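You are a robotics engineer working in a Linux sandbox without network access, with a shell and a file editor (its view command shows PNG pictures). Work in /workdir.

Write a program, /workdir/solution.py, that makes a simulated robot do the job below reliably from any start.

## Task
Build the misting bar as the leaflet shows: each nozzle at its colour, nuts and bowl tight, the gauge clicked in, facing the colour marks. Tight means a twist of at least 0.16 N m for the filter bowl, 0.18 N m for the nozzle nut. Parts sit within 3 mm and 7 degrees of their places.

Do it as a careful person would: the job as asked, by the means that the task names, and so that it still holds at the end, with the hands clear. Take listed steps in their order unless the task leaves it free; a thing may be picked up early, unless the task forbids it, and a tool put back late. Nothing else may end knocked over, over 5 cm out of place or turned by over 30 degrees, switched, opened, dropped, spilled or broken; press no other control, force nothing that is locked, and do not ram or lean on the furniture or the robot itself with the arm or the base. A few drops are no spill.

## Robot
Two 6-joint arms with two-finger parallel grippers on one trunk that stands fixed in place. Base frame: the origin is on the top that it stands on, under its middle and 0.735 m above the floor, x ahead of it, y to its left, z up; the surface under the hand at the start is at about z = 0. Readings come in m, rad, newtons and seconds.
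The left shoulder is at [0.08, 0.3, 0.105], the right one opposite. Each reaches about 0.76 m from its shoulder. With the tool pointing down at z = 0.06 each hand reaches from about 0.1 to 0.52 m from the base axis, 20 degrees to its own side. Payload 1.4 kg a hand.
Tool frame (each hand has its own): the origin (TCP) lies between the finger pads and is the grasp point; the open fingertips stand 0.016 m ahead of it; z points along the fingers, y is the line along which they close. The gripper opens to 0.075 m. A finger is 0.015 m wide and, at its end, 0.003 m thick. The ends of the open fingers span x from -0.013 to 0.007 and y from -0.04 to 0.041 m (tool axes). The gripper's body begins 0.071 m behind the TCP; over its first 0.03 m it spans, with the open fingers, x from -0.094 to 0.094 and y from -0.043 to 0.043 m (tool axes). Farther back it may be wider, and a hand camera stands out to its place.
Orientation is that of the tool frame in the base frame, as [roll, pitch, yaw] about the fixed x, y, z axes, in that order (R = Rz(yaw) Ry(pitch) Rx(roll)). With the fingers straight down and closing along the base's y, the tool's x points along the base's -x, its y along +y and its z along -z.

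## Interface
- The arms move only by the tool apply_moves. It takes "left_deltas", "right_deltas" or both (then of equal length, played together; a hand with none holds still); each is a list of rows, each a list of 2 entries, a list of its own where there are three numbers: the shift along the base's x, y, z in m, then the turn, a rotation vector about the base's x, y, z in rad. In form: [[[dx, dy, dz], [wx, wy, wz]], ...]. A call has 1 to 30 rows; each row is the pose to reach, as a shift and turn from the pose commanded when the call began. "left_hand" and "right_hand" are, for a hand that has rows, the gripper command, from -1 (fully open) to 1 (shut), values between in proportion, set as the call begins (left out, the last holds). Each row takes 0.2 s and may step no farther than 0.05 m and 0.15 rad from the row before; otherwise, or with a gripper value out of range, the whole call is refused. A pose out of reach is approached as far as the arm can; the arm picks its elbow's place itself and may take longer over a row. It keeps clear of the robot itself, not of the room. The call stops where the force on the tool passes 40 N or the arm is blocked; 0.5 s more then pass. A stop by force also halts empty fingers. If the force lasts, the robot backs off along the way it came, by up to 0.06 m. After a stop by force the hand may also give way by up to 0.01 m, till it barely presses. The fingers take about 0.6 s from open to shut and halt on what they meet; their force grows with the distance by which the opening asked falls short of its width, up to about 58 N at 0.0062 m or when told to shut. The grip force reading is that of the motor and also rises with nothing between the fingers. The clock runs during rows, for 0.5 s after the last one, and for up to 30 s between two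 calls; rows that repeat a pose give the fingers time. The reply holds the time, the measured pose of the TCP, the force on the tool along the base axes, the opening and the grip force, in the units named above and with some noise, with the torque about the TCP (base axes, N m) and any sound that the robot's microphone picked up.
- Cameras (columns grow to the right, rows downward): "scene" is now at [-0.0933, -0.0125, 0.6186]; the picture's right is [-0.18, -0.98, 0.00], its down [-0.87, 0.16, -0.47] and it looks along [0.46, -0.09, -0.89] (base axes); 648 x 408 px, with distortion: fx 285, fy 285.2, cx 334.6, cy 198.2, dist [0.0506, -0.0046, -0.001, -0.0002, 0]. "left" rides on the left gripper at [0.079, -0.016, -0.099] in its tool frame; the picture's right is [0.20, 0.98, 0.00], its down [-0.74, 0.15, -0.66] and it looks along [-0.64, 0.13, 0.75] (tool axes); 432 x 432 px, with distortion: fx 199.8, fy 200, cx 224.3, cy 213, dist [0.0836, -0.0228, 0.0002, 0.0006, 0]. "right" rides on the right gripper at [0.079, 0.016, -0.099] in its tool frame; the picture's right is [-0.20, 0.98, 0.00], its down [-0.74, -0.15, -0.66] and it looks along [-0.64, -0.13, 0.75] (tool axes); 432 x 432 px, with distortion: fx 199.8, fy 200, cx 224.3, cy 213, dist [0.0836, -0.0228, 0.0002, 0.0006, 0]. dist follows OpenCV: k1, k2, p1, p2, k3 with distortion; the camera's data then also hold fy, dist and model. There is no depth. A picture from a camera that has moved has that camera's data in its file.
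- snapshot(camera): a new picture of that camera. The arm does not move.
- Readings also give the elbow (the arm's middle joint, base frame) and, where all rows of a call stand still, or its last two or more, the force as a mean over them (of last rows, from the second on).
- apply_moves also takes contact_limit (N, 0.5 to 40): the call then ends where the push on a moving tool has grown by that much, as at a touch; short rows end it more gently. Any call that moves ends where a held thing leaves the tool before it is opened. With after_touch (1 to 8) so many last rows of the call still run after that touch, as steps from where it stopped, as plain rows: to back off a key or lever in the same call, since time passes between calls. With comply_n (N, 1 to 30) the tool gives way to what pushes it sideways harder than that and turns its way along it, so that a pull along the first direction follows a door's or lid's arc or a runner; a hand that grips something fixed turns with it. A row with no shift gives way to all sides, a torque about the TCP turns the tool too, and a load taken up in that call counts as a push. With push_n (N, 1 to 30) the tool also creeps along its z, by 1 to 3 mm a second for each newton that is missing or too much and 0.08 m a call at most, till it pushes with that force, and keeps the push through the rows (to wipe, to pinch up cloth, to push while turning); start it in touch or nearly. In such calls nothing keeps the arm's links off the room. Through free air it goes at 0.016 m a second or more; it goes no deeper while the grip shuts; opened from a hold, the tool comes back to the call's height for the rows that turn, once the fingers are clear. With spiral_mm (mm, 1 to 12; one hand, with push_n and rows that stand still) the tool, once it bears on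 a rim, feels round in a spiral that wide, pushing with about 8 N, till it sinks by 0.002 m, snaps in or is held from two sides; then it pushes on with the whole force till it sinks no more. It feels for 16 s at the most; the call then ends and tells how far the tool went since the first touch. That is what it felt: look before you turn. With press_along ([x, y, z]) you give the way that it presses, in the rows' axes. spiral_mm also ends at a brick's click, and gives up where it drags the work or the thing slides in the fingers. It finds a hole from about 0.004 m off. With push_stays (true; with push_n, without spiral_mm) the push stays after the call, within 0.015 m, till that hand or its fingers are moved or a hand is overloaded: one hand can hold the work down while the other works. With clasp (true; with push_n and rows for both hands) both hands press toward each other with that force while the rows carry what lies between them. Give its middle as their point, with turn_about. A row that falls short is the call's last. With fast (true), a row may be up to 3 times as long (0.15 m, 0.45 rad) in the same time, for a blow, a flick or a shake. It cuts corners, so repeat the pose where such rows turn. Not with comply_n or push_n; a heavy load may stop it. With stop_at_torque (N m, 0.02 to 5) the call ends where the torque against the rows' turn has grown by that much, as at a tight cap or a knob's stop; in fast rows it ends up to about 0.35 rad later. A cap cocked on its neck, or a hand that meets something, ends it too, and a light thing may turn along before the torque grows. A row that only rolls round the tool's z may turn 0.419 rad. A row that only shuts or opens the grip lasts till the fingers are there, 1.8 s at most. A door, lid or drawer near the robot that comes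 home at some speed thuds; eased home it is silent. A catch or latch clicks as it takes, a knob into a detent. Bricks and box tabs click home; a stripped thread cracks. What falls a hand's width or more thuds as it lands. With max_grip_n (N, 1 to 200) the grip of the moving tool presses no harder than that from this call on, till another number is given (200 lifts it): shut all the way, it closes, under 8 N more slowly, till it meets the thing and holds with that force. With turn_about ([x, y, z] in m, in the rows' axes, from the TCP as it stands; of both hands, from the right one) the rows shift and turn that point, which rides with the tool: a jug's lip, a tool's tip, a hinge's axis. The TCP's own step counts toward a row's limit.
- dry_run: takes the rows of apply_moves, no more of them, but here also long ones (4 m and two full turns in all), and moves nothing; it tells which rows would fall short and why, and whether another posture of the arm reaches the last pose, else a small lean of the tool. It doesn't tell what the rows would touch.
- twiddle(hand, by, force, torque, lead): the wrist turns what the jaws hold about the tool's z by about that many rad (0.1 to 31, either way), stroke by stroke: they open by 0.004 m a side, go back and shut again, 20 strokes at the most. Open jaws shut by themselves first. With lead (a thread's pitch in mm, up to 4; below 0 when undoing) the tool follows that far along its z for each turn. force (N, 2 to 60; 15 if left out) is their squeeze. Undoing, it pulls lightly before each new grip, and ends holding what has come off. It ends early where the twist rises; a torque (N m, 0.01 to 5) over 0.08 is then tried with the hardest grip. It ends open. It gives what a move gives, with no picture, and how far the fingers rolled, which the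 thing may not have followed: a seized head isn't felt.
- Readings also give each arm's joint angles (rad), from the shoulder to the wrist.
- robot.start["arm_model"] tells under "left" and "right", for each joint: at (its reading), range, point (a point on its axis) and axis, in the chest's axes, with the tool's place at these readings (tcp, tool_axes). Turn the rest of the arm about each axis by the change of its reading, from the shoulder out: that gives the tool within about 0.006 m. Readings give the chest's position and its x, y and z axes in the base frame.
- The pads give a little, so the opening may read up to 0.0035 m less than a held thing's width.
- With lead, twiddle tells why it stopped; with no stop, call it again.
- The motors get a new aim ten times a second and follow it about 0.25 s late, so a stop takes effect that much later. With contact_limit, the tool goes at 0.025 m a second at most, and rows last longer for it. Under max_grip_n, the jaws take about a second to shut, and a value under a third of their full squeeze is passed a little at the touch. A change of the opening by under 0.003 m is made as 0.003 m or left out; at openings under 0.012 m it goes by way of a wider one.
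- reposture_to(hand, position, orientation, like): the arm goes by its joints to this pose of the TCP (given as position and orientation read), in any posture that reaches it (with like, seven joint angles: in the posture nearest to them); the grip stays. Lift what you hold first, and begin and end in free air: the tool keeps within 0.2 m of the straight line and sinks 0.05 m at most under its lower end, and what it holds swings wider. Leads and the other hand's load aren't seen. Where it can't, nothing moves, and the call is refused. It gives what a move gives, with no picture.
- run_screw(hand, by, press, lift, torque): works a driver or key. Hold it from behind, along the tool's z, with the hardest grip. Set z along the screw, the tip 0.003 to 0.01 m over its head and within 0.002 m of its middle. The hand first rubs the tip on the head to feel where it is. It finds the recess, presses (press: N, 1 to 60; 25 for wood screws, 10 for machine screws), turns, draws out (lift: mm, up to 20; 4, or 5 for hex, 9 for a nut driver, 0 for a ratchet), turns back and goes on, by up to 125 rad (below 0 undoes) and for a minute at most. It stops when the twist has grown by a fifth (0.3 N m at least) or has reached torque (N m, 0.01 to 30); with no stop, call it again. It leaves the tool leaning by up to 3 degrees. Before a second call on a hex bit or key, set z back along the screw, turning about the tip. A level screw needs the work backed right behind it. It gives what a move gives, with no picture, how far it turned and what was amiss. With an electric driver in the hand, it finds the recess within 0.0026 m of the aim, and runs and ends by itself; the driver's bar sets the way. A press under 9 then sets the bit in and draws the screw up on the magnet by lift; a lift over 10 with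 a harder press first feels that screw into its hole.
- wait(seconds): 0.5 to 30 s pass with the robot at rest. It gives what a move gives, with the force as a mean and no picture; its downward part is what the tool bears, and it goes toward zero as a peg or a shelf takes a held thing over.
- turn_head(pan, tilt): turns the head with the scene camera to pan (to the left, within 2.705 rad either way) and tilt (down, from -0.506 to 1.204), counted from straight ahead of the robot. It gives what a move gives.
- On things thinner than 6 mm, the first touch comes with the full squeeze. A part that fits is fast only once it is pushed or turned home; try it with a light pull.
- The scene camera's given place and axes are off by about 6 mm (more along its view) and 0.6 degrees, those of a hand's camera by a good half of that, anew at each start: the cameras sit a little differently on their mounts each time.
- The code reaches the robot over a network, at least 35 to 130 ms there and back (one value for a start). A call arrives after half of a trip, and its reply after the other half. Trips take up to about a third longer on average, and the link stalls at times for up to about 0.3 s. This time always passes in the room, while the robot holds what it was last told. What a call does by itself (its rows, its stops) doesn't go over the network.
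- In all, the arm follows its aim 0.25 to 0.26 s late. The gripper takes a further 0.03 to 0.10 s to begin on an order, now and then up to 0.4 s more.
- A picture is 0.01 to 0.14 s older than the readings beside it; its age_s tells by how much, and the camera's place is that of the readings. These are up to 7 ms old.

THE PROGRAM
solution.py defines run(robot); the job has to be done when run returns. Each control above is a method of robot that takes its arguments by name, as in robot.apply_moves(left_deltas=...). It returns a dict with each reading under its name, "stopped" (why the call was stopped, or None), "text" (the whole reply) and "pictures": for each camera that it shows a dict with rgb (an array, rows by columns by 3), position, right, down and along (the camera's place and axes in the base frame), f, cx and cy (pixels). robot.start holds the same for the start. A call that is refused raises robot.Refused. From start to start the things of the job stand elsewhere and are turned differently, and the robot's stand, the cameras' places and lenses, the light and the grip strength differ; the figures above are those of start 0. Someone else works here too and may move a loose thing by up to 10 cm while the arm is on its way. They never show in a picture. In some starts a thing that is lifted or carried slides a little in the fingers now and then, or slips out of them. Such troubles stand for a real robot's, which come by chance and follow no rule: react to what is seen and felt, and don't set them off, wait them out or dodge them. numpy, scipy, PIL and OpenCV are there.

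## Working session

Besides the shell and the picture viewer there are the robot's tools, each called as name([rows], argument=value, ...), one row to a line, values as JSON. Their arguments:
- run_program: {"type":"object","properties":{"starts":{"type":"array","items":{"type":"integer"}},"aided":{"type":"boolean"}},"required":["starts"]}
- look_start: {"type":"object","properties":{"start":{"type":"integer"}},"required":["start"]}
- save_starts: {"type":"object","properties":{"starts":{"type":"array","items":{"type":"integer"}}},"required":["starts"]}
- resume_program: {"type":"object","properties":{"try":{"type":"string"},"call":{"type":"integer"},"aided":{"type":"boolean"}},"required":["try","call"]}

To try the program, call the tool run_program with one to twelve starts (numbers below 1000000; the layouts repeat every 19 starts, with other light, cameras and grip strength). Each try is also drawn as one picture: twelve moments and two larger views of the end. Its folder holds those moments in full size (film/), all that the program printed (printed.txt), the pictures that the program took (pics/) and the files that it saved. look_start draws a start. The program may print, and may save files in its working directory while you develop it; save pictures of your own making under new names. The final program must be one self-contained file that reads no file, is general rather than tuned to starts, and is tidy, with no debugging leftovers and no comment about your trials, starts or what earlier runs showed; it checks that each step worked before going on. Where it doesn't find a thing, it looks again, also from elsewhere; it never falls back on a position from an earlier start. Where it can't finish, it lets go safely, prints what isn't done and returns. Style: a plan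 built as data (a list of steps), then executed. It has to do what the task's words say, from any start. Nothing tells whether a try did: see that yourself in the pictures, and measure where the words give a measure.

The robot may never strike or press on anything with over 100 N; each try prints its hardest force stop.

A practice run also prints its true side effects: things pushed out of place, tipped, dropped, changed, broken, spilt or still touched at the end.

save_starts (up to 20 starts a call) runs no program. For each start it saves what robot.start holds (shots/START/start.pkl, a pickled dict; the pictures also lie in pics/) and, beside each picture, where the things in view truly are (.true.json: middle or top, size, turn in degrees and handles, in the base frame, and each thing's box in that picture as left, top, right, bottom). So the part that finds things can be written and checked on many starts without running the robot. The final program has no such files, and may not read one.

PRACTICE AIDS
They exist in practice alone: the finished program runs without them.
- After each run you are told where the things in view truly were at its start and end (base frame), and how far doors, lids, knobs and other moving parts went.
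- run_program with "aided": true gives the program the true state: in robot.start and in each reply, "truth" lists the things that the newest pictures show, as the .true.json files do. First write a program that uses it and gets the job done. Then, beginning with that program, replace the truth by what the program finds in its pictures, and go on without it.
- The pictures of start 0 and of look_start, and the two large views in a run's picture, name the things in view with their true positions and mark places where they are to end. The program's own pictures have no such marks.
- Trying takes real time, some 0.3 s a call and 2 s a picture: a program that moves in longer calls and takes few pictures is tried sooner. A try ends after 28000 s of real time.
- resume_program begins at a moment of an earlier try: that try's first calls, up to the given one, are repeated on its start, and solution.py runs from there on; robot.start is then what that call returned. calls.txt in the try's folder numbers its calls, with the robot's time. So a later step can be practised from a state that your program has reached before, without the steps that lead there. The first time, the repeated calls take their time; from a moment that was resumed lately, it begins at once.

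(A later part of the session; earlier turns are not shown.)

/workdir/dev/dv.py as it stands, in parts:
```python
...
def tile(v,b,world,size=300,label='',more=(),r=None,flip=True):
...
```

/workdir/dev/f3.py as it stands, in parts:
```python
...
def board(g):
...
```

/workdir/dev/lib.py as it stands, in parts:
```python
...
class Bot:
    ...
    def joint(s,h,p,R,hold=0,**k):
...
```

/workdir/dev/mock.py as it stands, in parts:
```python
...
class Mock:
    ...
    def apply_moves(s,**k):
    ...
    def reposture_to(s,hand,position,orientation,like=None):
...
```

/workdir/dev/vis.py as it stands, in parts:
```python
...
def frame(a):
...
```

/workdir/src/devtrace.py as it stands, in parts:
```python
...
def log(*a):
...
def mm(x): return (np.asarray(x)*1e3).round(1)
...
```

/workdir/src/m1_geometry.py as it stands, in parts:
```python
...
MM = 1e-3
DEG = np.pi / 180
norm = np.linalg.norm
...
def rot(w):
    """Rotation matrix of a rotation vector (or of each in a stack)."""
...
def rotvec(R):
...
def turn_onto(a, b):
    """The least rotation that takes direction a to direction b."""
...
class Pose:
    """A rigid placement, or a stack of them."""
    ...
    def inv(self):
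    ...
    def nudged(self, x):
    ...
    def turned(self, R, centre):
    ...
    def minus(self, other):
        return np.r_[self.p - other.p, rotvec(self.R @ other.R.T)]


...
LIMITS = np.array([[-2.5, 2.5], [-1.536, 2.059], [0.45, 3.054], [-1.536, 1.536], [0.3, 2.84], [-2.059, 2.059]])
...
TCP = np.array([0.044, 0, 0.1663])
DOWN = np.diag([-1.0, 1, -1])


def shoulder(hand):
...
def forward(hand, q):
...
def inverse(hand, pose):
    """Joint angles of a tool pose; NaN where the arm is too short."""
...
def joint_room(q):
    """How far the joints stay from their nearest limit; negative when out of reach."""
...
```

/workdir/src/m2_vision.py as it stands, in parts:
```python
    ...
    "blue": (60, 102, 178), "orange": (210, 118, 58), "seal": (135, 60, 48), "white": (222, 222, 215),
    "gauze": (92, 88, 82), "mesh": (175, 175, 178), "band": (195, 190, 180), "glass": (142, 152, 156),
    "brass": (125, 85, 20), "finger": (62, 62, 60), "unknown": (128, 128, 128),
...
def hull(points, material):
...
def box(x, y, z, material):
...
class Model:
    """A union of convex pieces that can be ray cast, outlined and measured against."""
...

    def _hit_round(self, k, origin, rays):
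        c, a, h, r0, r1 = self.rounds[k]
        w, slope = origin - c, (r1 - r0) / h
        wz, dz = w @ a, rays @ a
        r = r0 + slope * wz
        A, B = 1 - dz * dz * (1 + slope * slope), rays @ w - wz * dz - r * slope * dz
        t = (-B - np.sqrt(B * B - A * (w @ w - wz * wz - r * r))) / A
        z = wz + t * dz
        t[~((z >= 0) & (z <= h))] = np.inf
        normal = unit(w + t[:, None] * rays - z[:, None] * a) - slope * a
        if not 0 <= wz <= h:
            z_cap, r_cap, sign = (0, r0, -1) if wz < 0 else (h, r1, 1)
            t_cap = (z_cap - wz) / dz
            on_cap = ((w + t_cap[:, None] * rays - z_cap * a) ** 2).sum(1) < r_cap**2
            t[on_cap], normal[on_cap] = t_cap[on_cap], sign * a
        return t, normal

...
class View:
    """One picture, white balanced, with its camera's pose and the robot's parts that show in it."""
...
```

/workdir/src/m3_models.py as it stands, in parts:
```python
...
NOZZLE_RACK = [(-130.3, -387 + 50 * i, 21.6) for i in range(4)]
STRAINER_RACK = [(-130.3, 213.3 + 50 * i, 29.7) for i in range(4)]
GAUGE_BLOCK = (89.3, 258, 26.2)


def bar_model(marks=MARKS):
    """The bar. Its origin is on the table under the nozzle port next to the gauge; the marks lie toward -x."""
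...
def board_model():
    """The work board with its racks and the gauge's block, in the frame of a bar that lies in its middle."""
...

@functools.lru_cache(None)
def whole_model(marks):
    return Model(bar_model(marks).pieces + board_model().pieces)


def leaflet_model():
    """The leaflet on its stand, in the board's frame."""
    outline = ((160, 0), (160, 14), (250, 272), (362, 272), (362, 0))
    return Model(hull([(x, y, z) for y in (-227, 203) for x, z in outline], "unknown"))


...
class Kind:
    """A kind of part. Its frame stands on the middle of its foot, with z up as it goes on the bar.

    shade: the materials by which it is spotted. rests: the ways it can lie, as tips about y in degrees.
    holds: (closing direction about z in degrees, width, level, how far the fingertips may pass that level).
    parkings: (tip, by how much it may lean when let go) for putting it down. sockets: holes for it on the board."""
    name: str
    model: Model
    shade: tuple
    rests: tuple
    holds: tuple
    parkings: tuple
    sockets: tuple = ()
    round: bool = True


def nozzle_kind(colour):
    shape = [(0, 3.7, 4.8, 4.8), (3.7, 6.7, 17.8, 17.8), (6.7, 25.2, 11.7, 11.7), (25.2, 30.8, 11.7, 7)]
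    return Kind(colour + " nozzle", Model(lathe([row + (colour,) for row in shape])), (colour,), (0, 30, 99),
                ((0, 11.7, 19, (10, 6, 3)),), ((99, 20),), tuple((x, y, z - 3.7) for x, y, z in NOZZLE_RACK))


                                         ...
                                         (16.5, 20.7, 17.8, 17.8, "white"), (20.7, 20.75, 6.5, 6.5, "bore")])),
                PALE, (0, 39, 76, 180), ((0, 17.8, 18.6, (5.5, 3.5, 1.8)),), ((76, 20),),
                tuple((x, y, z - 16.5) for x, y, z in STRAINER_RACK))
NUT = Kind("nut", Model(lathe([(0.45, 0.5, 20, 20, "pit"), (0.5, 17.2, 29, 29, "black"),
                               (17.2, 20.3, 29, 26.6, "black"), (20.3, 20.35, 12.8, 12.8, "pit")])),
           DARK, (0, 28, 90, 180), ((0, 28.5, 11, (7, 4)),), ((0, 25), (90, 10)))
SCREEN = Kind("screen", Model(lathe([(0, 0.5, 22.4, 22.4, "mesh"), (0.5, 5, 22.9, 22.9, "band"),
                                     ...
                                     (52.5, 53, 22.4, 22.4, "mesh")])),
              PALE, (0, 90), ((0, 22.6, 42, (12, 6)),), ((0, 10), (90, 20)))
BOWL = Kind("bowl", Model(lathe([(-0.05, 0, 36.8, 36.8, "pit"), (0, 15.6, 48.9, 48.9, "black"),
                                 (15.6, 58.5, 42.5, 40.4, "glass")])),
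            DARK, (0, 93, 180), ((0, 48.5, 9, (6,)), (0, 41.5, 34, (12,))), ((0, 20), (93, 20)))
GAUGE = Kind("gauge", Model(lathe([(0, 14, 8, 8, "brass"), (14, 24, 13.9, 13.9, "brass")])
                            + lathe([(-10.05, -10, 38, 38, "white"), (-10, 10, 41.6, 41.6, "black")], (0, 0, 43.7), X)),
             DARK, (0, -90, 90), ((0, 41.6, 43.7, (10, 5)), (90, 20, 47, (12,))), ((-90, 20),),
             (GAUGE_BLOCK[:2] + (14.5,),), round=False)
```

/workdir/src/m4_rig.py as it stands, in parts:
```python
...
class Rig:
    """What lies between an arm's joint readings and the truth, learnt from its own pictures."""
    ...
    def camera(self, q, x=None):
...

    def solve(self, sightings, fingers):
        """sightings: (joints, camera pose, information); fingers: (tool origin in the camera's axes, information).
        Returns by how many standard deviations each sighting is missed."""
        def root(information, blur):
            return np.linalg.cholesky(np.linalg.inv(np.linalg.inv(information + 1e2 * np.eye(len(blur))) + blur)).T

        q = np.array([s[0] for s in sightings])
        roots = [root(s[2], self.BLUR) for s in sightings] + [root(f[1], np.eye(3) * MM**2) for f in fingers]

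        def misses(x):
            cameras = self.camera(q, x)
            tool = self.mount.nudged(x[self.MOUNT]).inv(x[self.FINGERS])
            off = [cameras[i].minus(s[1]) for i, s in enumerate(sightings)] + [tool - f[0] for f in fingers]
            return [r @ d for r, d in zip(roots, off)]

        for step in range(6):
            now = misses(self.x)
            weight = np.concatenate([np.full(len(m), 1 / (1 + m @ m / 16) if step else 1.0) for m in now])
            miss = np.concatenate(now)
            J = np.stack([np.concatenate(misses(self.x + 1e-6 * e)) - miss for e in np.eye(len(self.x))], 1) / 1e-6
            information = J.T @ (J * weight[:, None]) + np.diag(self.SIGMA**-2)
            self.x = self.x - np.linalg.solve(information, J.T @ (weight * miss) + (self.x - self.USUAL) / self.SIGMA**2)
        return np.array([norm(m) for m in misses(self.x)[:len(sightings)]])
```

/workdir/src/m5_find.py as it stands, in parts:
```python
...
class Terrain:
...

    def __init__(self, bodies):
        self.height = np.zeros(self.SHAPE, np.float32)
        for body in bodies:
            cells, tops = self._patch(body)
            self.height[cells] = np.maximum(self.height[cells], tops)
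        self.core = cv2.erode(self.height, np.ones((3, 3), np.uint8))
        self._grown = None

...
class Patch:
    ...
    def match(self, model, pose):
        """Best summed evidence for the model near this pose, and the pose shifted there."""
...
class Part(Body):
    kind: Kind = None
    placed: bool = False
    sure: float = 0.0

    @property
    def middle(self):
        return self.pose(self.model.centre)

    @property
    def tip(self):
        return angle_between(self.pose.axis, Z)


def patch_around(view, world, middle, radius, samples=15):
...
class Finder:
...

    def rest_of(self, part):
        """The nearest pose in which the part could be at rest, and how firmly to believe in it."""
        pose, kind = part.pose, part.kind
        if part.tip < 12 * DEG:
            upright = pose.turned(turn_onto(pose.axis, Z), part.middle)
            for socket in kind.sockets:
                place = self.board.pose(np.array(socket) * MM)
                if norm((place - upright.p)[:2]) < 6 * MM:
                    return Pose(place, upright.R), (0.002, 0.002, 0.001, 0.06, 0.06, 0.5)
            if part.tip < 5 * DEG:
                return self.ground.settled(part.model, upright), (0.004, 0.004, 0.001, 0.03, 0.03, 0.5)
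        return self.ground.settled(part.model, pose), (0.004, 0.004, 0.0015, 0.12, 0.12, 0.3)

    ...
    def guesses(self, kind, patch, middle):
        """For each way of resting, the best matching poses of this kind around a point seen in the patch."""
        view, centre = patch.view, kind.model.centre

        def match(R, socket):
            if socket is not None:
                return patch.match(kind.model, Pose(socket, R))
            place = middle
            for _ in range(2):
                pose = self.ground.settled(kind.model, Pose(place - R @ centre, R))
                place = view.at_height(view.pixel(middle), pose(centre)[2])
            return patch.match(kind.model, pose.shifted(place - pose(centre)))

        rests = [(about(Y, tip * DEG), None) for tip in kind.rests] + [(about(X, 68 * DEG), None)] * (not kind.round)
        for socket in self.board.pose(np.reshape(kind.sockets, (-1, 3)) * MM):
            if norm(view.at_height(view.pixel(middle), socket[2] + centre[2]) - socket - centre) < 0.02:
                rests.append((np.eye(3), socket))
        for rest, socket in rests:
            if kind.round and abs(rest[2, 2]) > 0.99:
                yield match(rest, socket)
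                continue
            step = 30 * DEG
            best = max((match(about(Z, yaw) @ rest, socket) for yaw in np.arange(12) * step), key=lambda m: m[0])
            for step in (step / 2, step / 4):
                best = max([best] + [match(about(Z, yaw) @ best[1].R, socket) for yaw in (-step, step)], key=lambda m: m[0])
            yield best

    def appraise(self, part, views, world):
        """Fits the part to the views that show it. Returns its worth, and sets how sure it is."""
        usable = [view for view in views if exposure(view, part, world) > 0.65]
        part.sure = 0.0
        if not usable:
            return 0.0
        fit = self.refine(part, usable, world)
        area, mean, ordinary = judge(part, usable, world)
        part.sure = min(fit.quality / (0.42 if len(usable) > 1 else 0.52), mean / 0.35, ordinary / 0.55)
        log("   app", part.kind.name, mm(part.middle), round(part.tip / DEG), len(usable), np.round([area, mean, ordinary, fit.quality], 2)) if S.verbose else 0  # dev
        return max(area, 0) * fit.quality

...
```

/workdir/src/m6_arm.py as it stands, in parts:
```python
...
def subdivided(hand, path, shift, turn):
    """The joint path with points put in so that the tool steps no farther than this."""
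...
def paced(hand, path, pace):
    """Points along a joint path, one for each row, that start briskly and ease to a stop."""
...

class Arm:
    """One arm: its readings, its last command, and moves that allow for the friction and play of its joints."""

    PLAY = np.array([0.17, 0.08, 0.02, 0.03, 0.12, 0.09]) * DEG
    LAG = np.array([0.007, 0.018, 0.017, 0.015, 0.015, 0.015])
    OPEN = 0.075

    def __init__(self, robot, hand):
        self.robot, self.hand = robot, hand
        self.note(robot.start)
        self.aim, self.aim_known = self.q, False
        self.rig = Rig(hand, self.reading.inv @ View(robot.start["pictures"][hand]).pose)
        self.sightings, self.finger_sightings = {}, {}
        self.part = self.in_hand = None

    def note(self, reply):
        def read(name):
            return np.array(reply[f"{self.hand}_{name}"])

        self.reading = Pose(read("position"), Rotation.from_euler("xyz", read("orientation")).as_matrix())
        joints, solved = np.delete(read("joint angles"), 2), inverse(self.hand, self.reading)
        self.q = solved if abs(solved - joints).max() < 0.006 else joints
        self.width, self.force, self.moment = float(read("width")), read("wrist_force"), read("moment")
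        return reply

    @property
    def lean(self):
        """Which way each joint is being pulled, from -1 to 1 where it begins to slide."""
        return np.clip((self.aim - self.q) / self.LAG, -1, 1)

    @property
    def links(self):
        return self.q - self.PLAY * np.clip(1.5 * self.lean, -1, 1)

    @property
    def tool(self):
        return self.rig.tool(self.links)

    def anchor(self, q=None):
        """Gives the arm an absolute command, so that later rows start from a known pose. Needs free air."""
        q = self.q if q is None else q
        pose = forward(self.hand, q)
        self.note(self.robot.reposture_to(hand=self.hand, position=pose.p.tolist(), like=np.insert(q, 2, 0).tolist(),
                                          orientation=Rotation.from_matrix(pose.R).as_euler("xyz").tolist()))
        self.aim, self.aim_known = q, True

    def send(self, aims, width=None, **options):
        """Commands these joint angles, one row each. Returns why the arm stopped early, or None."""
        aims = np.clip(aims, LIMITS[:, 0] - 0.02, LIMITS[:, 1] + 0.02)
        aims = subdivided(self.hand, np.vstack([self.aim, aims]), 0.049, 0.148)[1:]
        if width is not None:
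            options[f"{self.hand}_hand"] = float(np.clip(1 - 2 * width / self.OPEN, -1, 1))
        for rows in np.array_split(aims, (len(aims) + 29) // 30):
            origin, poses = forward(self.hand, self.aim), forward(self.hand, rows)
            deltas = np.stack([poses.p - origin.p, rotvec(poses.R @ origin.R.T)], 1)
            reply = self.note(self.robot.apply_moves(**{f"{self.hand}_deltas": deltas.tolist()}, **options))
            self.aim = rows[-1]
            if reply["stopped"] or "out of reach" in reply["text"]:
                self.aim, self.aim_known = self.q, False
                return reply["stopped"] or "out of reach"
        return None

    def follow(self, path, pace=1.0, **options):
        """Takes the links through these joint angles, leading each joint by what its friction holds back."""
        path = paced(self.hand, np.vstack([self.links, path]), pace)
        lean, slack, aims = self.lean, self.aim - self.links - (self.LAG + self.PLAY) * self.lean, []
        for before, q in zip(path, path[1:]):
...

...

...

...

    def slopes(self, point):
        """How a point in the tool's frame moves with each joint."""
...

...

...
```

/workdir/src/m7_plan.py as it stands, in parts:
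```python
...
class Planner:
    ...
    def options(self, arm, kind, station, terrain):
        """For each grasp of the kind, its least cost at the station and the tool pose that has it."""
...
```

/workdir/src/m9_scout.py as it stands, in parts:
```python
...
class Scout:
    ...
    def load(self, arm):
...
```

```bash
cd /workdir && python3 - <<'E'
import json,glob
RED=[(376,-8),(376,-58),(326,-58),(326,42),(376,42),(376,-58),(326,242),(376,-108),(376,-8),(376,-108),(376,-108),(376,-108),(376,-8),(376,192),(376,-8),(376,42),(376,-58),(376,-108),(376,-108)]
for s in range(19):
    T={}
    for f in glob.glob(f'shots/{s}/pics/*.true.json'):
        d=json.load(open(f)); d=d if isinstance(d,list) else d.get('things',d)
        for t in d: T[t['name'],tuple(t['centre'])]=t
    out=[]
    for (n,c),t in sorted(T.items()):
        k={'thimble strainer':'St','nozzle nut':'Nu','filter screen':'Sc','filter bowl':'Bo','pressure gauge':'Ga'}.get(n, n[0].upper()+'z' if 'mist nozzle' in n else None)
        if k: out.append(f"{k}({c[0]*1e3:.0f},{c[1]*1e3:.0f},{c[2]*1e3:.0f}"+(f";{t['tilt']:.0f}" if t['tilt']>3 else '')+')')
    print(s,RED[s],' '.join(out))
E
ls shots/0/pics; python3 -c "
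import json;d=json.load(open('/workdir/shots/0/pics/000_scene.true.json'));print(d[:2] if isinstance(d,list) else d)" | cut -c1-900
```

```text
0 (376, -8) Bz(279,-302,25) Bo(397,304,33;93) Sc(222,119,36) Gz(304,-406,25) Nu(344,-374,20) Nu(352,-257,20) Nu(401,-298,20) Nu(497,-320,20) Ga(465,250,47) Rz(292,-364,25) St(168,202,11) St(193,314,20) St(202,200,20) St(307,239,20) Yz(206,-284,16;99)
1 (376, -58) Bz(223,-349,25) Bo(395,290,39) Sc(313,251,36) Nu(314,-360,20) Nu(367,-432,20) Nu(399,-365,20) Ga(501,236,19;90) Rz(286,-403,16;99) St(184,129,11) St(270,273,20) St(298,128,20) St(320,293,20) Yz(288,-314,25)
2 (326, -58) Bz(195,-345,33) Bo(274,314,33;93) Sc(270,231,36) Gz(187,-494,16;100) Nu(258,-473,20) Nu(283,-307,20) Nu(342,-411,20) Nu(355,-356,20) Ga(441,238,19;90) Rz(236,-391,25) St(131,53,7;75) St(156,150,20) St(230,91,20) St(345,169,20) Yz(222,-310,25)
3 (326, 42) Bz(155,-265,16;99) Bo(301,393,33;93) Sc(277,284,36) Nu(302,-331,20) Nu(318,-264,20) Nu(412,-196,20) Nu(456,-362,20) Ga(479,365,17;92) Rz(152,-315,16;99) St(232,206,20) St(249,383,20) St(351,298,20) St(353,333,20) Yz(267,-238,25)
4 (376, 42) Bz(297,-225,25) Bo(386,395,33;93) Sc(143,239,27) Gz(336,-374,25) Nu(355,-310,20) Nu(355,-235,20) Nu(497,-343,20) Nu(498,-223,20) Ga(455,348,19;90) Rz(289,-278,25) St(206,153,20) St(295,157,20) St(297,242,20) St(311,385,20) Yz(217,-198,25)
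5 (376, -58) Bz(219,-322,25) Bo(370,277,33;93) Sc(194,62,36) Nu(285,-358,20) Nu(299,-461,20) Nu(402,-389,20) Nu(454,-329,20) Ga(490,241,19;90) St(176,175,11) St(206,116,20) St(340,153,20) St(412,215,20) Yz(269,-283,25)
6 (326, 242) Bz(195,-45,33) Bo(266,550,33;93) Sc(10,543,27) Gz(244,-168,25) Nu(287,-168,20) Nu(305,-35,20) Nu(362,-1,20) Nu(403,-140,20) Ga(366,515,19;90) Rz(246,-75,25) St(103,440,11) St(146,450,20) St(158,565,20) Yz(217,3,25)
7 (376, -108) Bz(275,-407,25) Bo(395,240,39) Sc(340,188,36) Gz(293,-490,25) Nu(312,-537,20) Nu(370,-364,20) Nu(462,-415,20) Nu(465,-527,20) Ga(501,187,19;90) Rz(245,-445,33) St(167,55,11) St(205,232,20) St(242,68,20) St(275,115,20) Yz(280,-341,25)
8 (376, -8) Bz(245,-295,33) Bo(417,336,33;93) Sc(412,226,36) Gz(245,-395,33) Nu(288,-241,20) Nu(325,-402,20) Nu(393,-376,20) Nu(417,-319,20) Ga(485,300,19;90) Rz(245,-345,33) St(147,277,11) St(184,237,10;39) St(227,306,23;8) St(238,123,20) Yz(245,-245,33)
9 (376, -108) Bz(245,-395,33) Bo(395,240,39) Sc(314,222,36) Gz(207,-505,16;99) Nu(331,-377,20) Nu(367,-534,20) Nu(417,-541,20) Nu(510,-419,20) Ga(419,180,19;90) Rz(298,-464,25) St(149,47,11) St(195,167,20) St(263,65,20) St(267,137,20) Yz(282,-369,25)
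10 (376, -108) Bz(279,-407,25) Bo(378,202,33;93) Sc(274,129,36) Gz(226,-533,25) Nu(311,-342,20) Nu(380,-516,20) Nu(463,-370,20) Nu(480,-426,20) Ga(438,172,19;90) St(172,166,11) St(238,46,20) St(299,39,20) St(363,110,20) Yz(273,-342,16;99)
11 (376, -108) Bz(245,-395,33) Bo(351,236,33;93) Sc(365,121,36) Gz(219,-479,25) Nu(355,-385,20) Nu(376,-495,20) Nu(452,-344,20) Nu(508,-502,20) Ga(435,123,19;90) Rz(335,-431,25) St(163,190,11) St(205,115,20) St(293,47,20) St(296,83,20) Yz(292,-350,25)
12 (376, -8) Bz(325,-287,25) Bo(306,351,33;93) Sc(306,210,36) Gz(267,-424,25) Nu(343,-405,20) Nu(344,-242,20) Nu(408,-315,20) Nu(420,-425,20) Ga(459,294,19;90) Rz(245,-345,33) St(182,222,10;39) St(203,339,20) St(290,291,20) St(354,226,20) Yz(272,-262,25)
13 (376, 192) Bz(245,-95,33) Bo(395,540,39) Sc(330,553,36) Gz(281,-163,25) Nu(301,-60,20) Nu(371,-229,20) Nu(466,-68,20) Nu(496,-129,20) Ga(520,503,20;108) Rz(207,-130,16;99) St(150,485,11) St(159,560,11) St(277,393,20) Yz(217,-50,25)
14 (376, -8) Bz(207,-258,16;99) Bo(280,366,33;93) Sc(343,322,36) Nu(337,-413,20) Nu(355,-249,20) Nu(465,-264,20) Nu(517,-349,20) Ga(467,299,19;90) Rz(217,-337,25) St(147,293,11) St(245,98,20) St(278,201,20) St(402,336,20) Yz(268,-232,25)
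15 (376, 42) Bz(297,-244,25) Bo(314,373,33;93) Sc(163,236,11;90) Nu(355,-351,20) Nu(355,-235,20) Nu(408,-282,20) Nu(502,-254,20) Ga(486,353,19;90) Rz(272,-291,25) St(210,175,20) St(403,367,20) Yz(280,-189,25)
16 (376, -58) Bz(271,-353,25) Bo(323,290,33;93) Sc(306,162,36) Gz(291,-437,25) Nu(335,-388,20) Nu(355,-335,20) Nu(503,-306,20) Nu(529,-370,16;28) Ga(516,234,19;90) Rz(281,-393,25) St(177,107,11) St(184,170,10;39) St(200,265,20) St(229,101,20) Yz(266,-314,25)
17 (376, -108) Bz(281,-385,25) Bo(295,260,33;93) Sc(145,112,11;90) Gz(219,-496,25) Nu(341,-357,20) Nu(349,-483,20) Nu(485,-353,20) Nu(490,-461,20) Ga(504,166,19;90) St(148,245,11) St(301,120,20) St(350,218,20) St(356,174,20) Yz(219,-354,25)
18 (376, -108) Bz(278,-361,25) Bo(395,240,39) Sc(161,2,27) Gz(291,-540,25) Nu(331,-533,20) Nu(344,-399,20) Nu(389,-518,20) Nu(483,-370,20) Ga(536,204,14;77) Rz(224,-477,25) St(163,199,11) St(248,11,20) St(320,233,20) St(411,174,20) Yz(245,-345,33)
000_left.json
000_left.png
000_left.true.json
000_right.json
000_right.png
000_right.true.json
000_scene.json
000_scene.png
000_scene.true.json
{'time_s': 0.0, 'things': [{'name': 'filter screen', 'centre': [0.222, 0.119, 0.036], 'size': [0.023, 0.023, 0.053], 'yaw': -11.0, 'tilt': 0, 'foot_top_z': [0.009, 0.062], 'box': [249, 195, 264, 214]}, {'name': 'thimble strainer', 'centre': [0.307, 0.239, 0.02], 'size': [0.018, 0.018, 0.021], 'yaw': -88.0, 'tilt': 0, 'foot_top_z': [0.009, 0.03], 'box': [202, 179, 211, 188]}, {'name': 'red mist nozzle', 'centre': [0.292, -0.364, 0.025], 'size': [0.018, 0.018, 0.031], 'yaw': 70.0, 'tilt': 0, 'foot_top_z': [0.009, 0.04], 'box': [438, 149, 447, 158]}, {'name': 'thimble strainer', 'centre': [0.202, 0.2, 0.02], 'size': [0.018, 0.018, 0.021], 'yaw': 98.0, 'tilt': 0, 'foot_top_z': [0.009, 0.03], 'box':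 [219, 216, 228, 224]}, {'name': 'yellow mist nozzle', 'centre': [0.206, -0.284, 0.016], 'size': [0.018, 0.018, 0.031], 'yaw': -66.0, 'tilt': 99, 'foot_top_z': [0.003, 0.03], 'box': [418, 182, 427,
```

```bash
cd /workdir && python3 - <<'E'
import cv2,numpy as np
a=cv2.imread('start0/pics/000_left.png'); b=cv2.imread('start0/pics/000_right.png')
cv2.imwrite('pics/v.png',np.hstack([a,b]))
E
ls runs/003_start0 runs/003_start0/pics | head -60; ls runs/009_start0; cat runs/009_start0/printed.txt | head; sed -n 1,12p runs/009_start0/calls.txt | cut -c1-200
```

```text
runs/003_start0:
calls.txt
film
film.png
log.pkl
pics
printed.txt
solution.py
v000_right_bar.png
v001_right_bar.png
v002_right_bar.png
v003_right_bar.png
v004_right_bar.png
v005_right_bar.png
v006_right_mid.png
v007_right_noz.png
v008_right_noz.png
v009_right_noz.png
v010_right_noz.png
v011_right_noz.png
v012_right_noz.png
v013_right_nut.png
v014_right_nut.png
v015_right_mid.png
v016_left_bowl.png
v017_left_bowl.png
v018_left_gauge.png
v019_left_gauge.png
v020_left_bar.png
v021_left_bar.png
v022_left_bar.png
v023_left_mid.png
v024_left_str.png
v025_left_str.png
v026_left_scr.png
v027_left_scr.png
v028_left_scr.png
v029_left_mid.png

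runs/003_start0/pics:
000_left.json
000_left.png
000_right.json
000_right.png
000_scene.json
000_scene.png
002_right.json
002_right.png
004_right.json
004_right.png
007_right.json
007_right.png
009_right.json
009_right.png
011_right.json
011_right.png
014_right.json
014_right.png
016_right.json
016_right.png
calls.txt
film
film.png
log.txt
pics
printed.txt
solution.py
tiles
views
back(f"the fingers missed the {part.kind.name}")
m6_arm.Setback: the fingers missed the blue nozzle

 {arm.hand} arm cannot get out of the way")
m6_arm.Setback: the right arm cannot get out of the way

1 1.6 s reposture_to
2 4.2 s apply_moves
3 4.2 s snapshot
4 7.8 s apply_moves
5 7.8 s snapshot
6 14.1 s apply_moves
7 14.3 s snapshot
8 17.4 s apply_moves
9 17.4 s snapshot
10 24.1 s apply_moves
11 24.2 s snapshot
12 28.2 s apply_moves
```

look_start(start=6)

```text
clock: 0.0
left_position: [0.3981, 0.2935, 0.1125]
left_orientation: [-3.126, -0.009, -3.135]
left_wrist_force: [0.3, 0.0, 0.1]
left_moment: [0.0, -0.02, 0.01]
left_width: 0.075
left_finger_force: 0.0
left_joint angles: [0.009, 0.436, 0.0, 1.342, 1.37, 1.553, 0.016]
left_elbow: [0.192, 0.299, 0.344]
right_position: [0.398, -0.2936, 0.121]
right_orientation: [3.13, -0.021, 3.14]
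right_wrist_force: [-1.2, 0.3, -0.1]
right_moment: [0.05, 0.01, 0.02]
right_width: 0.075
right_finger_force: 0.0
right_joint angles: [0.01, 0.452, 0.0, 1.288, 1.422, 1.559, 0.012]
right_elbow: [0.195, -0.299, 0.3419]
chest position: [-0.0, -0.0001, 0.1048]
chest axes: [[1.0, 0.0, 0.0], [0.0, 1.0, 0.0], [0.0, 0.0, 1.0]]
head pan, tilt: [0.541, 0.956]
pictures: runs/011_start6/pics/000_scene.png, runs/011_start6/pics/000_right.png, runs/011_start6/pics/000_left.png
```

View /workdir/runs/011_start6/pics/000_scene.png

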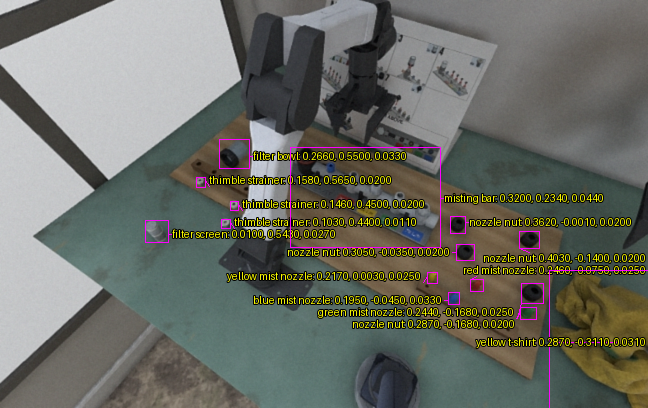

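View /workdir/runs/009_start0/film.png

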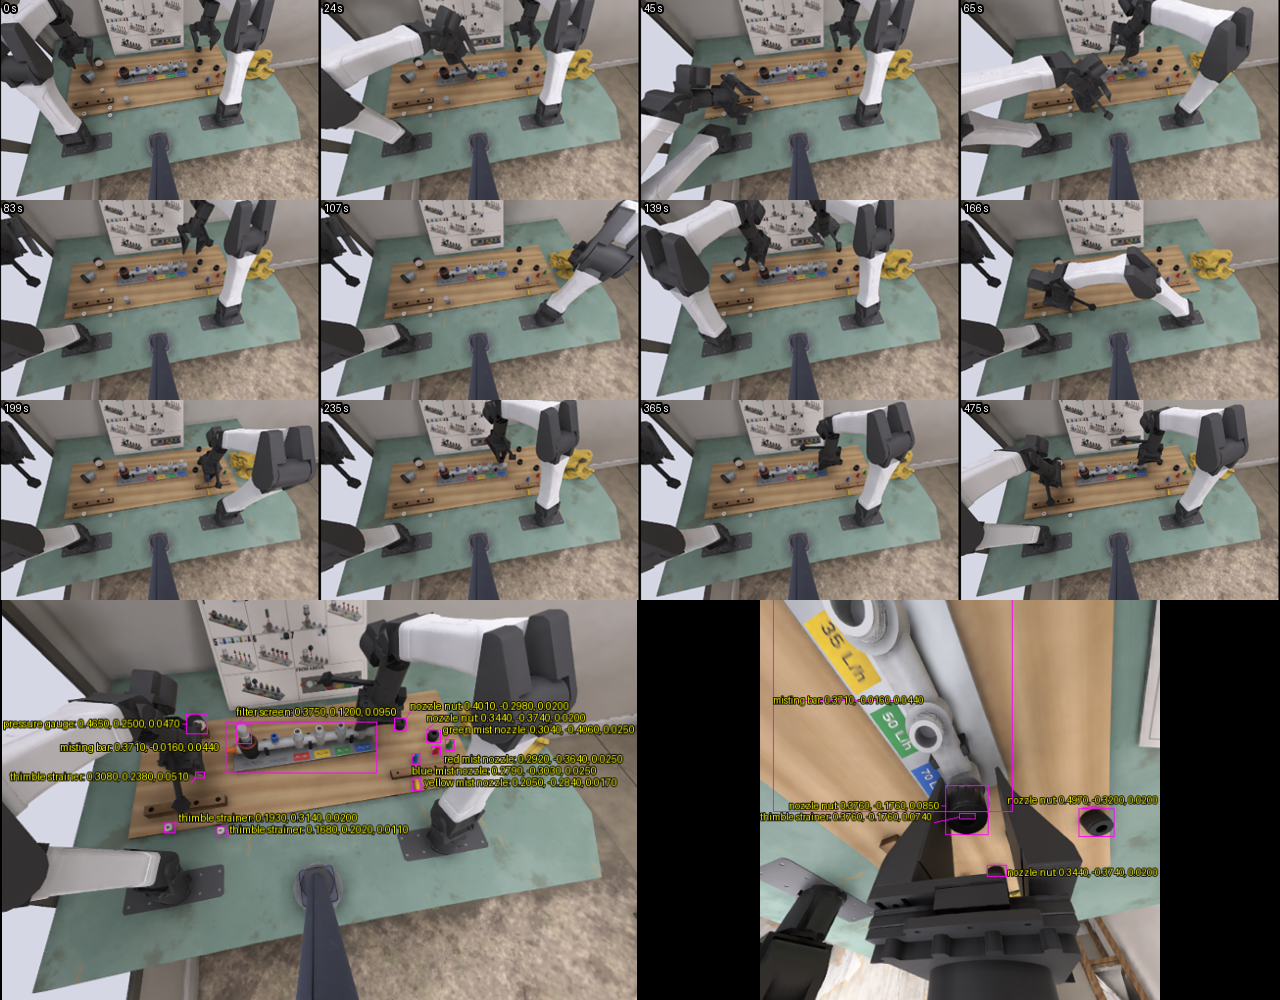

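```bash
cd /workdir && df -h . | tail -1 && rm -f dev/views.pkl && mkdir -p old && cp -r src old/src_ctx3 && python3 - <<'E'
import re
def sub(f,a,b,n=1):
    s=open(f).read(); assert a in s,(f,a); open(f,'w').write(s.replace(a,b,n))
f='src/m3_models.py'
sub(f,'''@functools.lru_cache(None)
def whole_model(marks):
    return Model(bar_model(marks).pieces + board_model().pieces)


def leaflet_model():
    """The leaflet on its stand, in the board's frame."""
    outline = ((160, 0), (160, 14), (250, 272), (362, 272), (362, 0))
    return Model(hull([(x, y, z) for y in (-227, 203) for x, z in outline], "unknown"))
''','''def surroundings_model():
    """The leaflet on its stand and the end of the table where other things are kept, in the board's frame."""
    outline = ((160, 0), (160, 14), (250, 272), (362, 272), (362, 0))
    return Model(hull([(x, y, z) for y in (-227, 203) for x, z in outline], "unknown")
                 + box((-200, 130), (TABLE_Y[0], -480), (0, 60), "unknown"))


def backdrop_model():
    """The walls at two edges of the table and the floor beyond the other two, in the board's frame."""
    (near, far), (right, left), wide = TABLE_X, TABLE_Y, (-2000, 2000)
    return Model(box((far, 2000), wide, (-9, 900), "unknown") + box(wide, (left, 2000), (-9, 900), "unknown")
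                 + box((-2000, near), wide, (-9, 1), "unknown") + box(wide, (-2000, right), (-9, 1), "unknown"))
''')
sub(f,'GAUGE_BLOCK = (89.3, 258, 26.2)\n','GAUGE_BLOCK = (89.3, 258, 26.2)\nTABLE_X, TABLE_Y = (-445, 355), (-655, 525)\n')
sub(f,'''    parkings: (tip, by how much it may lean when let go) for putting it down. sockets: holes for it on the board."""''',
'''    parkings: (tip, by how much it may lean when let go) for putting it down. squeeze: the grip force for it.
    sockets: the mouths of its holes on the board, and sunk: how deep it stands in them."""''')
sub(f,'''    sockets: tuple = ()
    round: bool = True
''','''    squeeze: float
    sockets: tuple = ()
    sunk: float = 0.0
    round: bool = True
''')
sub(f,'''((0, 11.7, 19, (10, 6, 3)),), ((99, 20),), tuple((x, y, z - 3.7) for x, y, z in NOZZLE_RACK))''','''((0, 11.7, 18, (7, 4)),), ((99, 20),), 20, tuple(NOZZLE_RACK), 3.7)''')
sub(f,'''((76, 20),),
                tuple((x, y, z - 16.5) for x, y, z in STRAINER_RACK))''','''((76, 20),), 15,
                tuple(STRAINER_RACK), 16.5)''')
sub(f,'((0, 25), (90, 10)))','((0, 25), (90, 10)), 20)')
sub(f,'((0, 10), (90, 20)))','((0, 10), (90, 20)), 15)')
sub(f,'((0, 20), (93, 20)))','((0, 20), (93, 20)), 20)')
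sub(f,'''((0, 41.6, 43.7, (10, 5)), (90, 20, 47, (12,))), ((-90, 20),),
             (GAUGE_BLOCK[:2] + (14.5,),), round=False)''','''((0, 41.6, 43.7, (10, 6)),), ((-90, 20),), 30, (GAUGE_BLOCK,), 11.7, round=False)''')
sub(f,'holds: (closing direction about z in degrees, width, level, how far the fingertips may pass that level).','holds: (width, level, how far the fingertips may pass that level), for fingers that close along its y.')
s=open(f).read()
for a in ('(0, 11.7, 18,','(0, 17.8, 18.6,','(0, 28.5, 11,','(0, 22.6, 42,','(0, 48.5, 9,','(0, 41.5, 34,','(0, 41.6, 43.7,'):
    assert a in s,a; s=s.replace(a,'('+a[4:])
open(f,'w').write(s)
f='src/m2_vision.py'
sub(f,'"band": (195, 190, 180)','"band": (215, 210, 197)')
sub(f,'''    def _hit_round(self, k, origin, rays):''','''    def pieces_at(self, pose):
        return [("round", pose(p[1]), pose.R @ p[2], *p[3:]) if p[0] == "round" else ("hull", pose(p[1]), p[2])
                for p in self.pieces]

    def _hit_round(self, k, origin, rays):''')
f='src/m4_rig.py'
sub(f,'''    def solve(self, sightings, fingers):''','''    def slopes(self, q, point):
        """How a point in the tool's frame moves with each joint."""
        places = self.tool(q + 1e-5 * np.vstack([np.zeros(6), np.eye(6)]))(point)
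        return (places[1:] - places[0]).T / 1e-5

    def swung(self, q, point, height):
        """The joint angles after the shoulder alone has taken a point of the tool to this height."""
        for _ in range(3):
            q = q + SHOULDER * (height - self.tool(q)(point)[2]) / self.slopes(q, point)[2, 1]
        return q

    def solve(self, sightings, fingers):''')
sub(f,'''        def misses(x):
            cameras = self.camera(q, x)
            tool = self.mount.nudged(x[self.MOUNT]).inv(x[self.FINGERS])
            off = [cameras[i].minus(s[1]) for i, s in enumerate(sightings)] + [tool - f[0] for f in fingers]
            return [r @ d for r, d in zip(roots, off)]
''','''        seen = Pose([s[1].p for s in sightings], np.array([s[1].R for s in sightings]))

        def misses(x):
            tool = self.mount.nudged(x[self.MOUNT]).inv(x[self.FINGERS])
            return [r @ d for r, d in zip(roots, [*self.camera(q, x).minus(seen), *(tool - f[0] for f in fingers)])]
''')
sub(f,'''for f in fingers]

        seen''','''for f in fingers]
        seen''')
f='src/m1_geometry.py'
sub(f,'return np.r_[self.p - other.p, rotvec(self.R @ other.R.T)]','return np.concatenate([self.p - other.p, rotvec(self.R @ np.swapaxes(other.R, -1, -2))], -1)')
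sub(f,'DOWN = np.diag([-1.0, 1, -1])\n','DOWN = np.diag([-1.0, 1, -1])\nSHOULDER = np.eye(6)[1]\n')
f='src/m5_find.py'
sub(f,'''    def __init__(self, bodies):
        self.height = np.zeros(self.SHAPE, np.float32)''','''    def __init__(self, bodies, floor=0.0):
        self.height = np.full(self.SHAPE, floor, np.float32)''')
sub(f,'''    kind: Kind = None
    placed: bool = False
    sure: float = 0.0
''','''    """A part of the kit. seat: its pose in the bar's frame once it is fitted. perch: a pose in which it is propped."""
    kind: Kind = None
    sure: float = 0.0
    seat: Pose = None
    perch: Pose = None
''')
sub(f,'''        pose, kind = part.pose, part.kind
        if part.tip < 12 * DEG:
            upright = pose.turned(turn_onto(pose.axis, Z), part.middle)
            for socket in kind.sockets:
                place = self.board.pose(np.array(socket) * MM)
''','''        pose = part.pose
        if part.perch:
            return part.perch, (0.002, 0.002, 0.002, 0.06, 0.06, 0.5)
        if part.tip < 12 * DEG:
            upright = pose.turned(turn_onto(pose.axis, Z), part.middle)
            for place in self.sockets(part.kind):
''')
sub(f,'''    def rest_of(self, part):''','''    def sockets(self, kind):
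        """Where the foot of such a part is when it stands in one of its holes on the board."""
        return self.board.pose((np.reshape(kind.sockets, (-1, 3)) - kind.sunk * Z) * MM)

    def rest_of(self, part):''')
sub(f,'for socket in self.board.pose(np.reshape(kind.sockets, (-1, 3)) * MM):','for socket in self.sockets(kind):')
sub(f,'''    def appraise(self, part, views, world):''','''    def follow_up(self, part, view, world, reach=0.012):
        """Finds a known part again near where it was. Returns how sure that is."""
        score, pose = patch_around(view, world, part.middle, part.model.girth + reach, 40).match(part.model, part.pose)
        if score > 3 and not part.perch:
            part.pose = pose
        self.appraise(part, [view], world)
        return part.sure

    def appraise(self, part, views, world):''')
# ---- arm
f='src/m6_arm.py'
s=open(f).read(); s=s[:s.index('class Arm:')]+'''class Arm:
    """One arm: its readings, its last command, and moves that allow for the friction and play of its joints."""

    PLAY = np.array([0.17, 0.08, 0.02, 0.03, 0.12, 0.09]) * DEG
    LAG = np.array([0.007, 0.018, 0.017, 0.015, 0.015, 0.015])
    STIFFNESS = np.array([80.0, 80, 80, 10, 10, 10])
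    DITHER = np.r_[np.repeat(np.linspace(1.5, 0.6, 6) * (-1.0) ** np.arange(6), 2), 0]
    OPEN = 0.075

    def __init__(self, robot, hand):
        self.robot, self.hand = robot, hand
        self.note(robot.start)
        self.aim, self.aim_known, self.play = self.q, False, np.zeros(6)
        self.rig = Rig(hand, self.reading.inv @ View(robot.start["pictures"][hand]).pose)
        self.sightings, self.finger_sightings = {}, {}
        self.part = self.in_hand = self.as_gripped = None

    def note(self, reply):
        def read(name):
            return np.array(reply[f"{self.hand}_{name}"])

        self.reading = Pose(read("position"), Rotation.from_euler("xyz", read("orientation")).as_matrix())
        joints, solved = np.delete(read("joint angles"), 2), inverse(self.hand, self.reading)
        self.q = solved if abs(solved - joints).max() < 0.006 else joints
        self.width, self.force, self.moment = float(read("width")), read("wrist_force"), read("moment")
        self.text = reply.get("text", "")
        return reply

    @property
    def links(self):
        return self.q - self.play

    @property
    def tool(self):
        return self.rig.tool(self.links)

    def anchor(self, q=None):
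        """Gives the arm an absolute command, so that later rows start from a known pose. Needs free air."""
        q = self.q if q is None else q
        pose = forward(self.hand, q)
        self.note(self.robot.reposture_to(hand=self.hand, position=pose.p.tolist(), like=np.insert(q, 2, 0).tolist(),
                                          orientation=Rotation.from_matrix(pose.R).as_euler("xyz").tolist()))
        self.aim, self.aim_known = q, True

    def _take_up_play(self, before, aims):
        q, play, travel = before, self.play, 0
        for aim in aims:
            step = np.clip(q, aim - self.LAG, aim + self.LAG) - q
            q, play, travel = q + step, np.clip(play + step, -self.PLAY, self.PLAY), travel + abs(step)
        self.play = np.where(travel > 0.01, play, np.clip(self.play + self.q - before, -self.PLAY, self.PLAY))

    def send(self, aims, width=None, **options):
        """Commands these joint angles, one row each. Returns why the arm stopped early, or None."""
        aims = np.clip(aims, LIMITS[:, 0] - 0.02, LIMITS[:, 1] + 0.02)
        aims = subdivided(self.hand, np.vstack([self.aim, aims]), 0.049, 0.148)[1:]
        if width is not None:
            options[f"{self.hand}_hand"] = float(np.clip(1 - 2 * width / self.OPEN, -1, 1))
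        for rows in np.array_split(aims, (len(aims) + 29) // 30):
            before, origin, poses = self.q, forward(self.hand, self.aim), forward(self.hand, rows)
            deltas = poses.minus(origin).reshape(-1, 2, 3).tolist()
            reply = self.note(self.robot.apply_moves(**{f"{self.hand}_deltas": deltas}, **options))
            self.aim = rows[-1]
            self._take_up_play(before, rows)
            record(self)  # dev
            if reply["stopped"] or "out of reach" in self.text:
                self.aim, self.aim_known = self.q, False
                return reply["stopped"] or "out of reach"
        return None

    def follow(self, path, pace=1.0, push=None, **options):
        """Takes the links through these joint angles, leading each joint by what its friction holds back.

        push: a force to exert meanwhile, and the point of the tool where it acts."""
        path = paced(self.hand, np.vstack([self.links, path]), pace)
        lean = np.clip((self.aim - self.q) / self.LAG, -1, 1)
        slack, aims = self.aim - self.links - (self.LAG + self.PLAY) * lean, []
        for before, q in zip(path, path[1:]):
            lean = np.clip(lean + (q - before) / 0.003, -1, 1)
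            slack = slack * np.clip(1 - abs(q - before) / 0.01, 0, 1)
            aims.append(q + (self.LAG + self.PLAY) * lean + slack + (self.strain(q, *push) if push else 0))
        return self.send(np.array(aims), **options)

    def strain(self, q, force, point):
        """How far the command must lie beyond the joints for a point of the tool to exert this force."""
        return force @ self.rig.slopes(q, point) / self.STIFFNESS

    def line(self, start, goal):
        """Joint angles along the straight way between two tool poses, as far as it is in reach."""
        change = goal.minus(start)
        share = np.linspace(0, 1, int(max(norm(change[:3]) / 0.006, norm(change[3:]) / 0.05)) + 2)[:, None]
        path = self.rig.joints(Pose(start.p + share * change[:3], rot(share * change[3:]) @ start.R))
        return path[np.cumprod(joint_room(path) > -0.01) > 0]

    def rest(self):
        """Takes the strain off the joints."""
        return self.send(self.q[None])

    def grip(self, width, rows=3, **options):
        return self.send(np.tile(self.q, (rows, 1)), width=width, **options)

    def swing(self, point, height, step=0.004, ease=True):
        """Takes a point of the tool to a height with the shoulder alone, which leaves the other joints undisturbed."""
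        change = (self.rig.swung(self.links, point, height) - self.links)[1]
        way = np.sign(change)
        begin = self.q[1] + way * max(way * (self.aim - self.q)[1], 0.75 * self.LAG[1])
        share = np.linspace(0, 1, int(abs(height - self.tool(point)[2]) / step) + 3)[1:]
        aims = np.tile(self.q if ease else self.aim, (len(share), 1))
        aims[:, 1] = begin + change * (1 - (1 - share) ** 1.6)
        return self.send(aims)

    @property
    def bearing(self):
        """Roughly the force with which the shoulder presses down, beyond its friction."""
        return ((self.aim - self.q - self.LAG) * self.STIFFNESS)[1] / norm((self.reading.p - shoulder(self.hand))[:2])

    def sink(self, point, height, force=2.0, tolerance=0.0007):
        """Swings a point of the tool down to a height or until it bears on something. Returns what is left."""
        for stage in range(12):
            above = self.tool(point)[2] - height
            if above < tolerance or stage and self.bearing > force:
                break
            self.swing(point, height + max(above - 0.007, 0), 0.0025, ease=not stage)
        return self.tool(point)[2] - height

    def miss(self, point, target):
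        """How far beside the target a swing would take a point of the tool."""
        return (target - self.rig.tool(self.rig.swung(self.links, point, target[2]))(point))[:2]

    def trim(self, point, target, tolerance, tries=3):
        """Shakes the wrist into the place from which a swing takes a point of the tool to the target."""
        trail = []  # dev
        for _ in range(tries):
            miss = self.miss(point, target)
            trail.append(mm(miss))  # dev
            if norm(miss) < tolerance:
                break
            J = self.rig.slopes(self.rig.swung(self.links, point, target[2]), point)
            J = J[:2] - np.outer(J[:2, 1] / J[2, 1], J[2])
            choices = []
            for joints in ([3], [4], [5], [3, 4], [3, 5], [4, 5]):
                A = J[:, joints]
                change = np.linalg.solve(A.T @ A + 4e-5 * np.eye(len(joints)), A.T @ miss)
                choices.append((norm(miss - A @ change) ** 2 + 1.5e-6 * (A**2).sum() + 1e-4 * change @ change, joints, change))
            _, joints, change = min(choices, key=lambda c: c[0])
            trail.append(joints)  # dev
            aims = np.tile(self.q, (len(self.DITHER), 1))
            aims[:, joints] = self.links[joints] + change + np.outer(self.DITHER, np.copysign(self.LAG[joints], change))
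            self.send(aims)
            self.play[joints] = 0
        log("   trim", *trail, mm(self.miss(point, target)))  # dev
'''
open(f,'w').write(s)
E
```

```text
/dev/vda        252G  2.2G   79G   3% /
```

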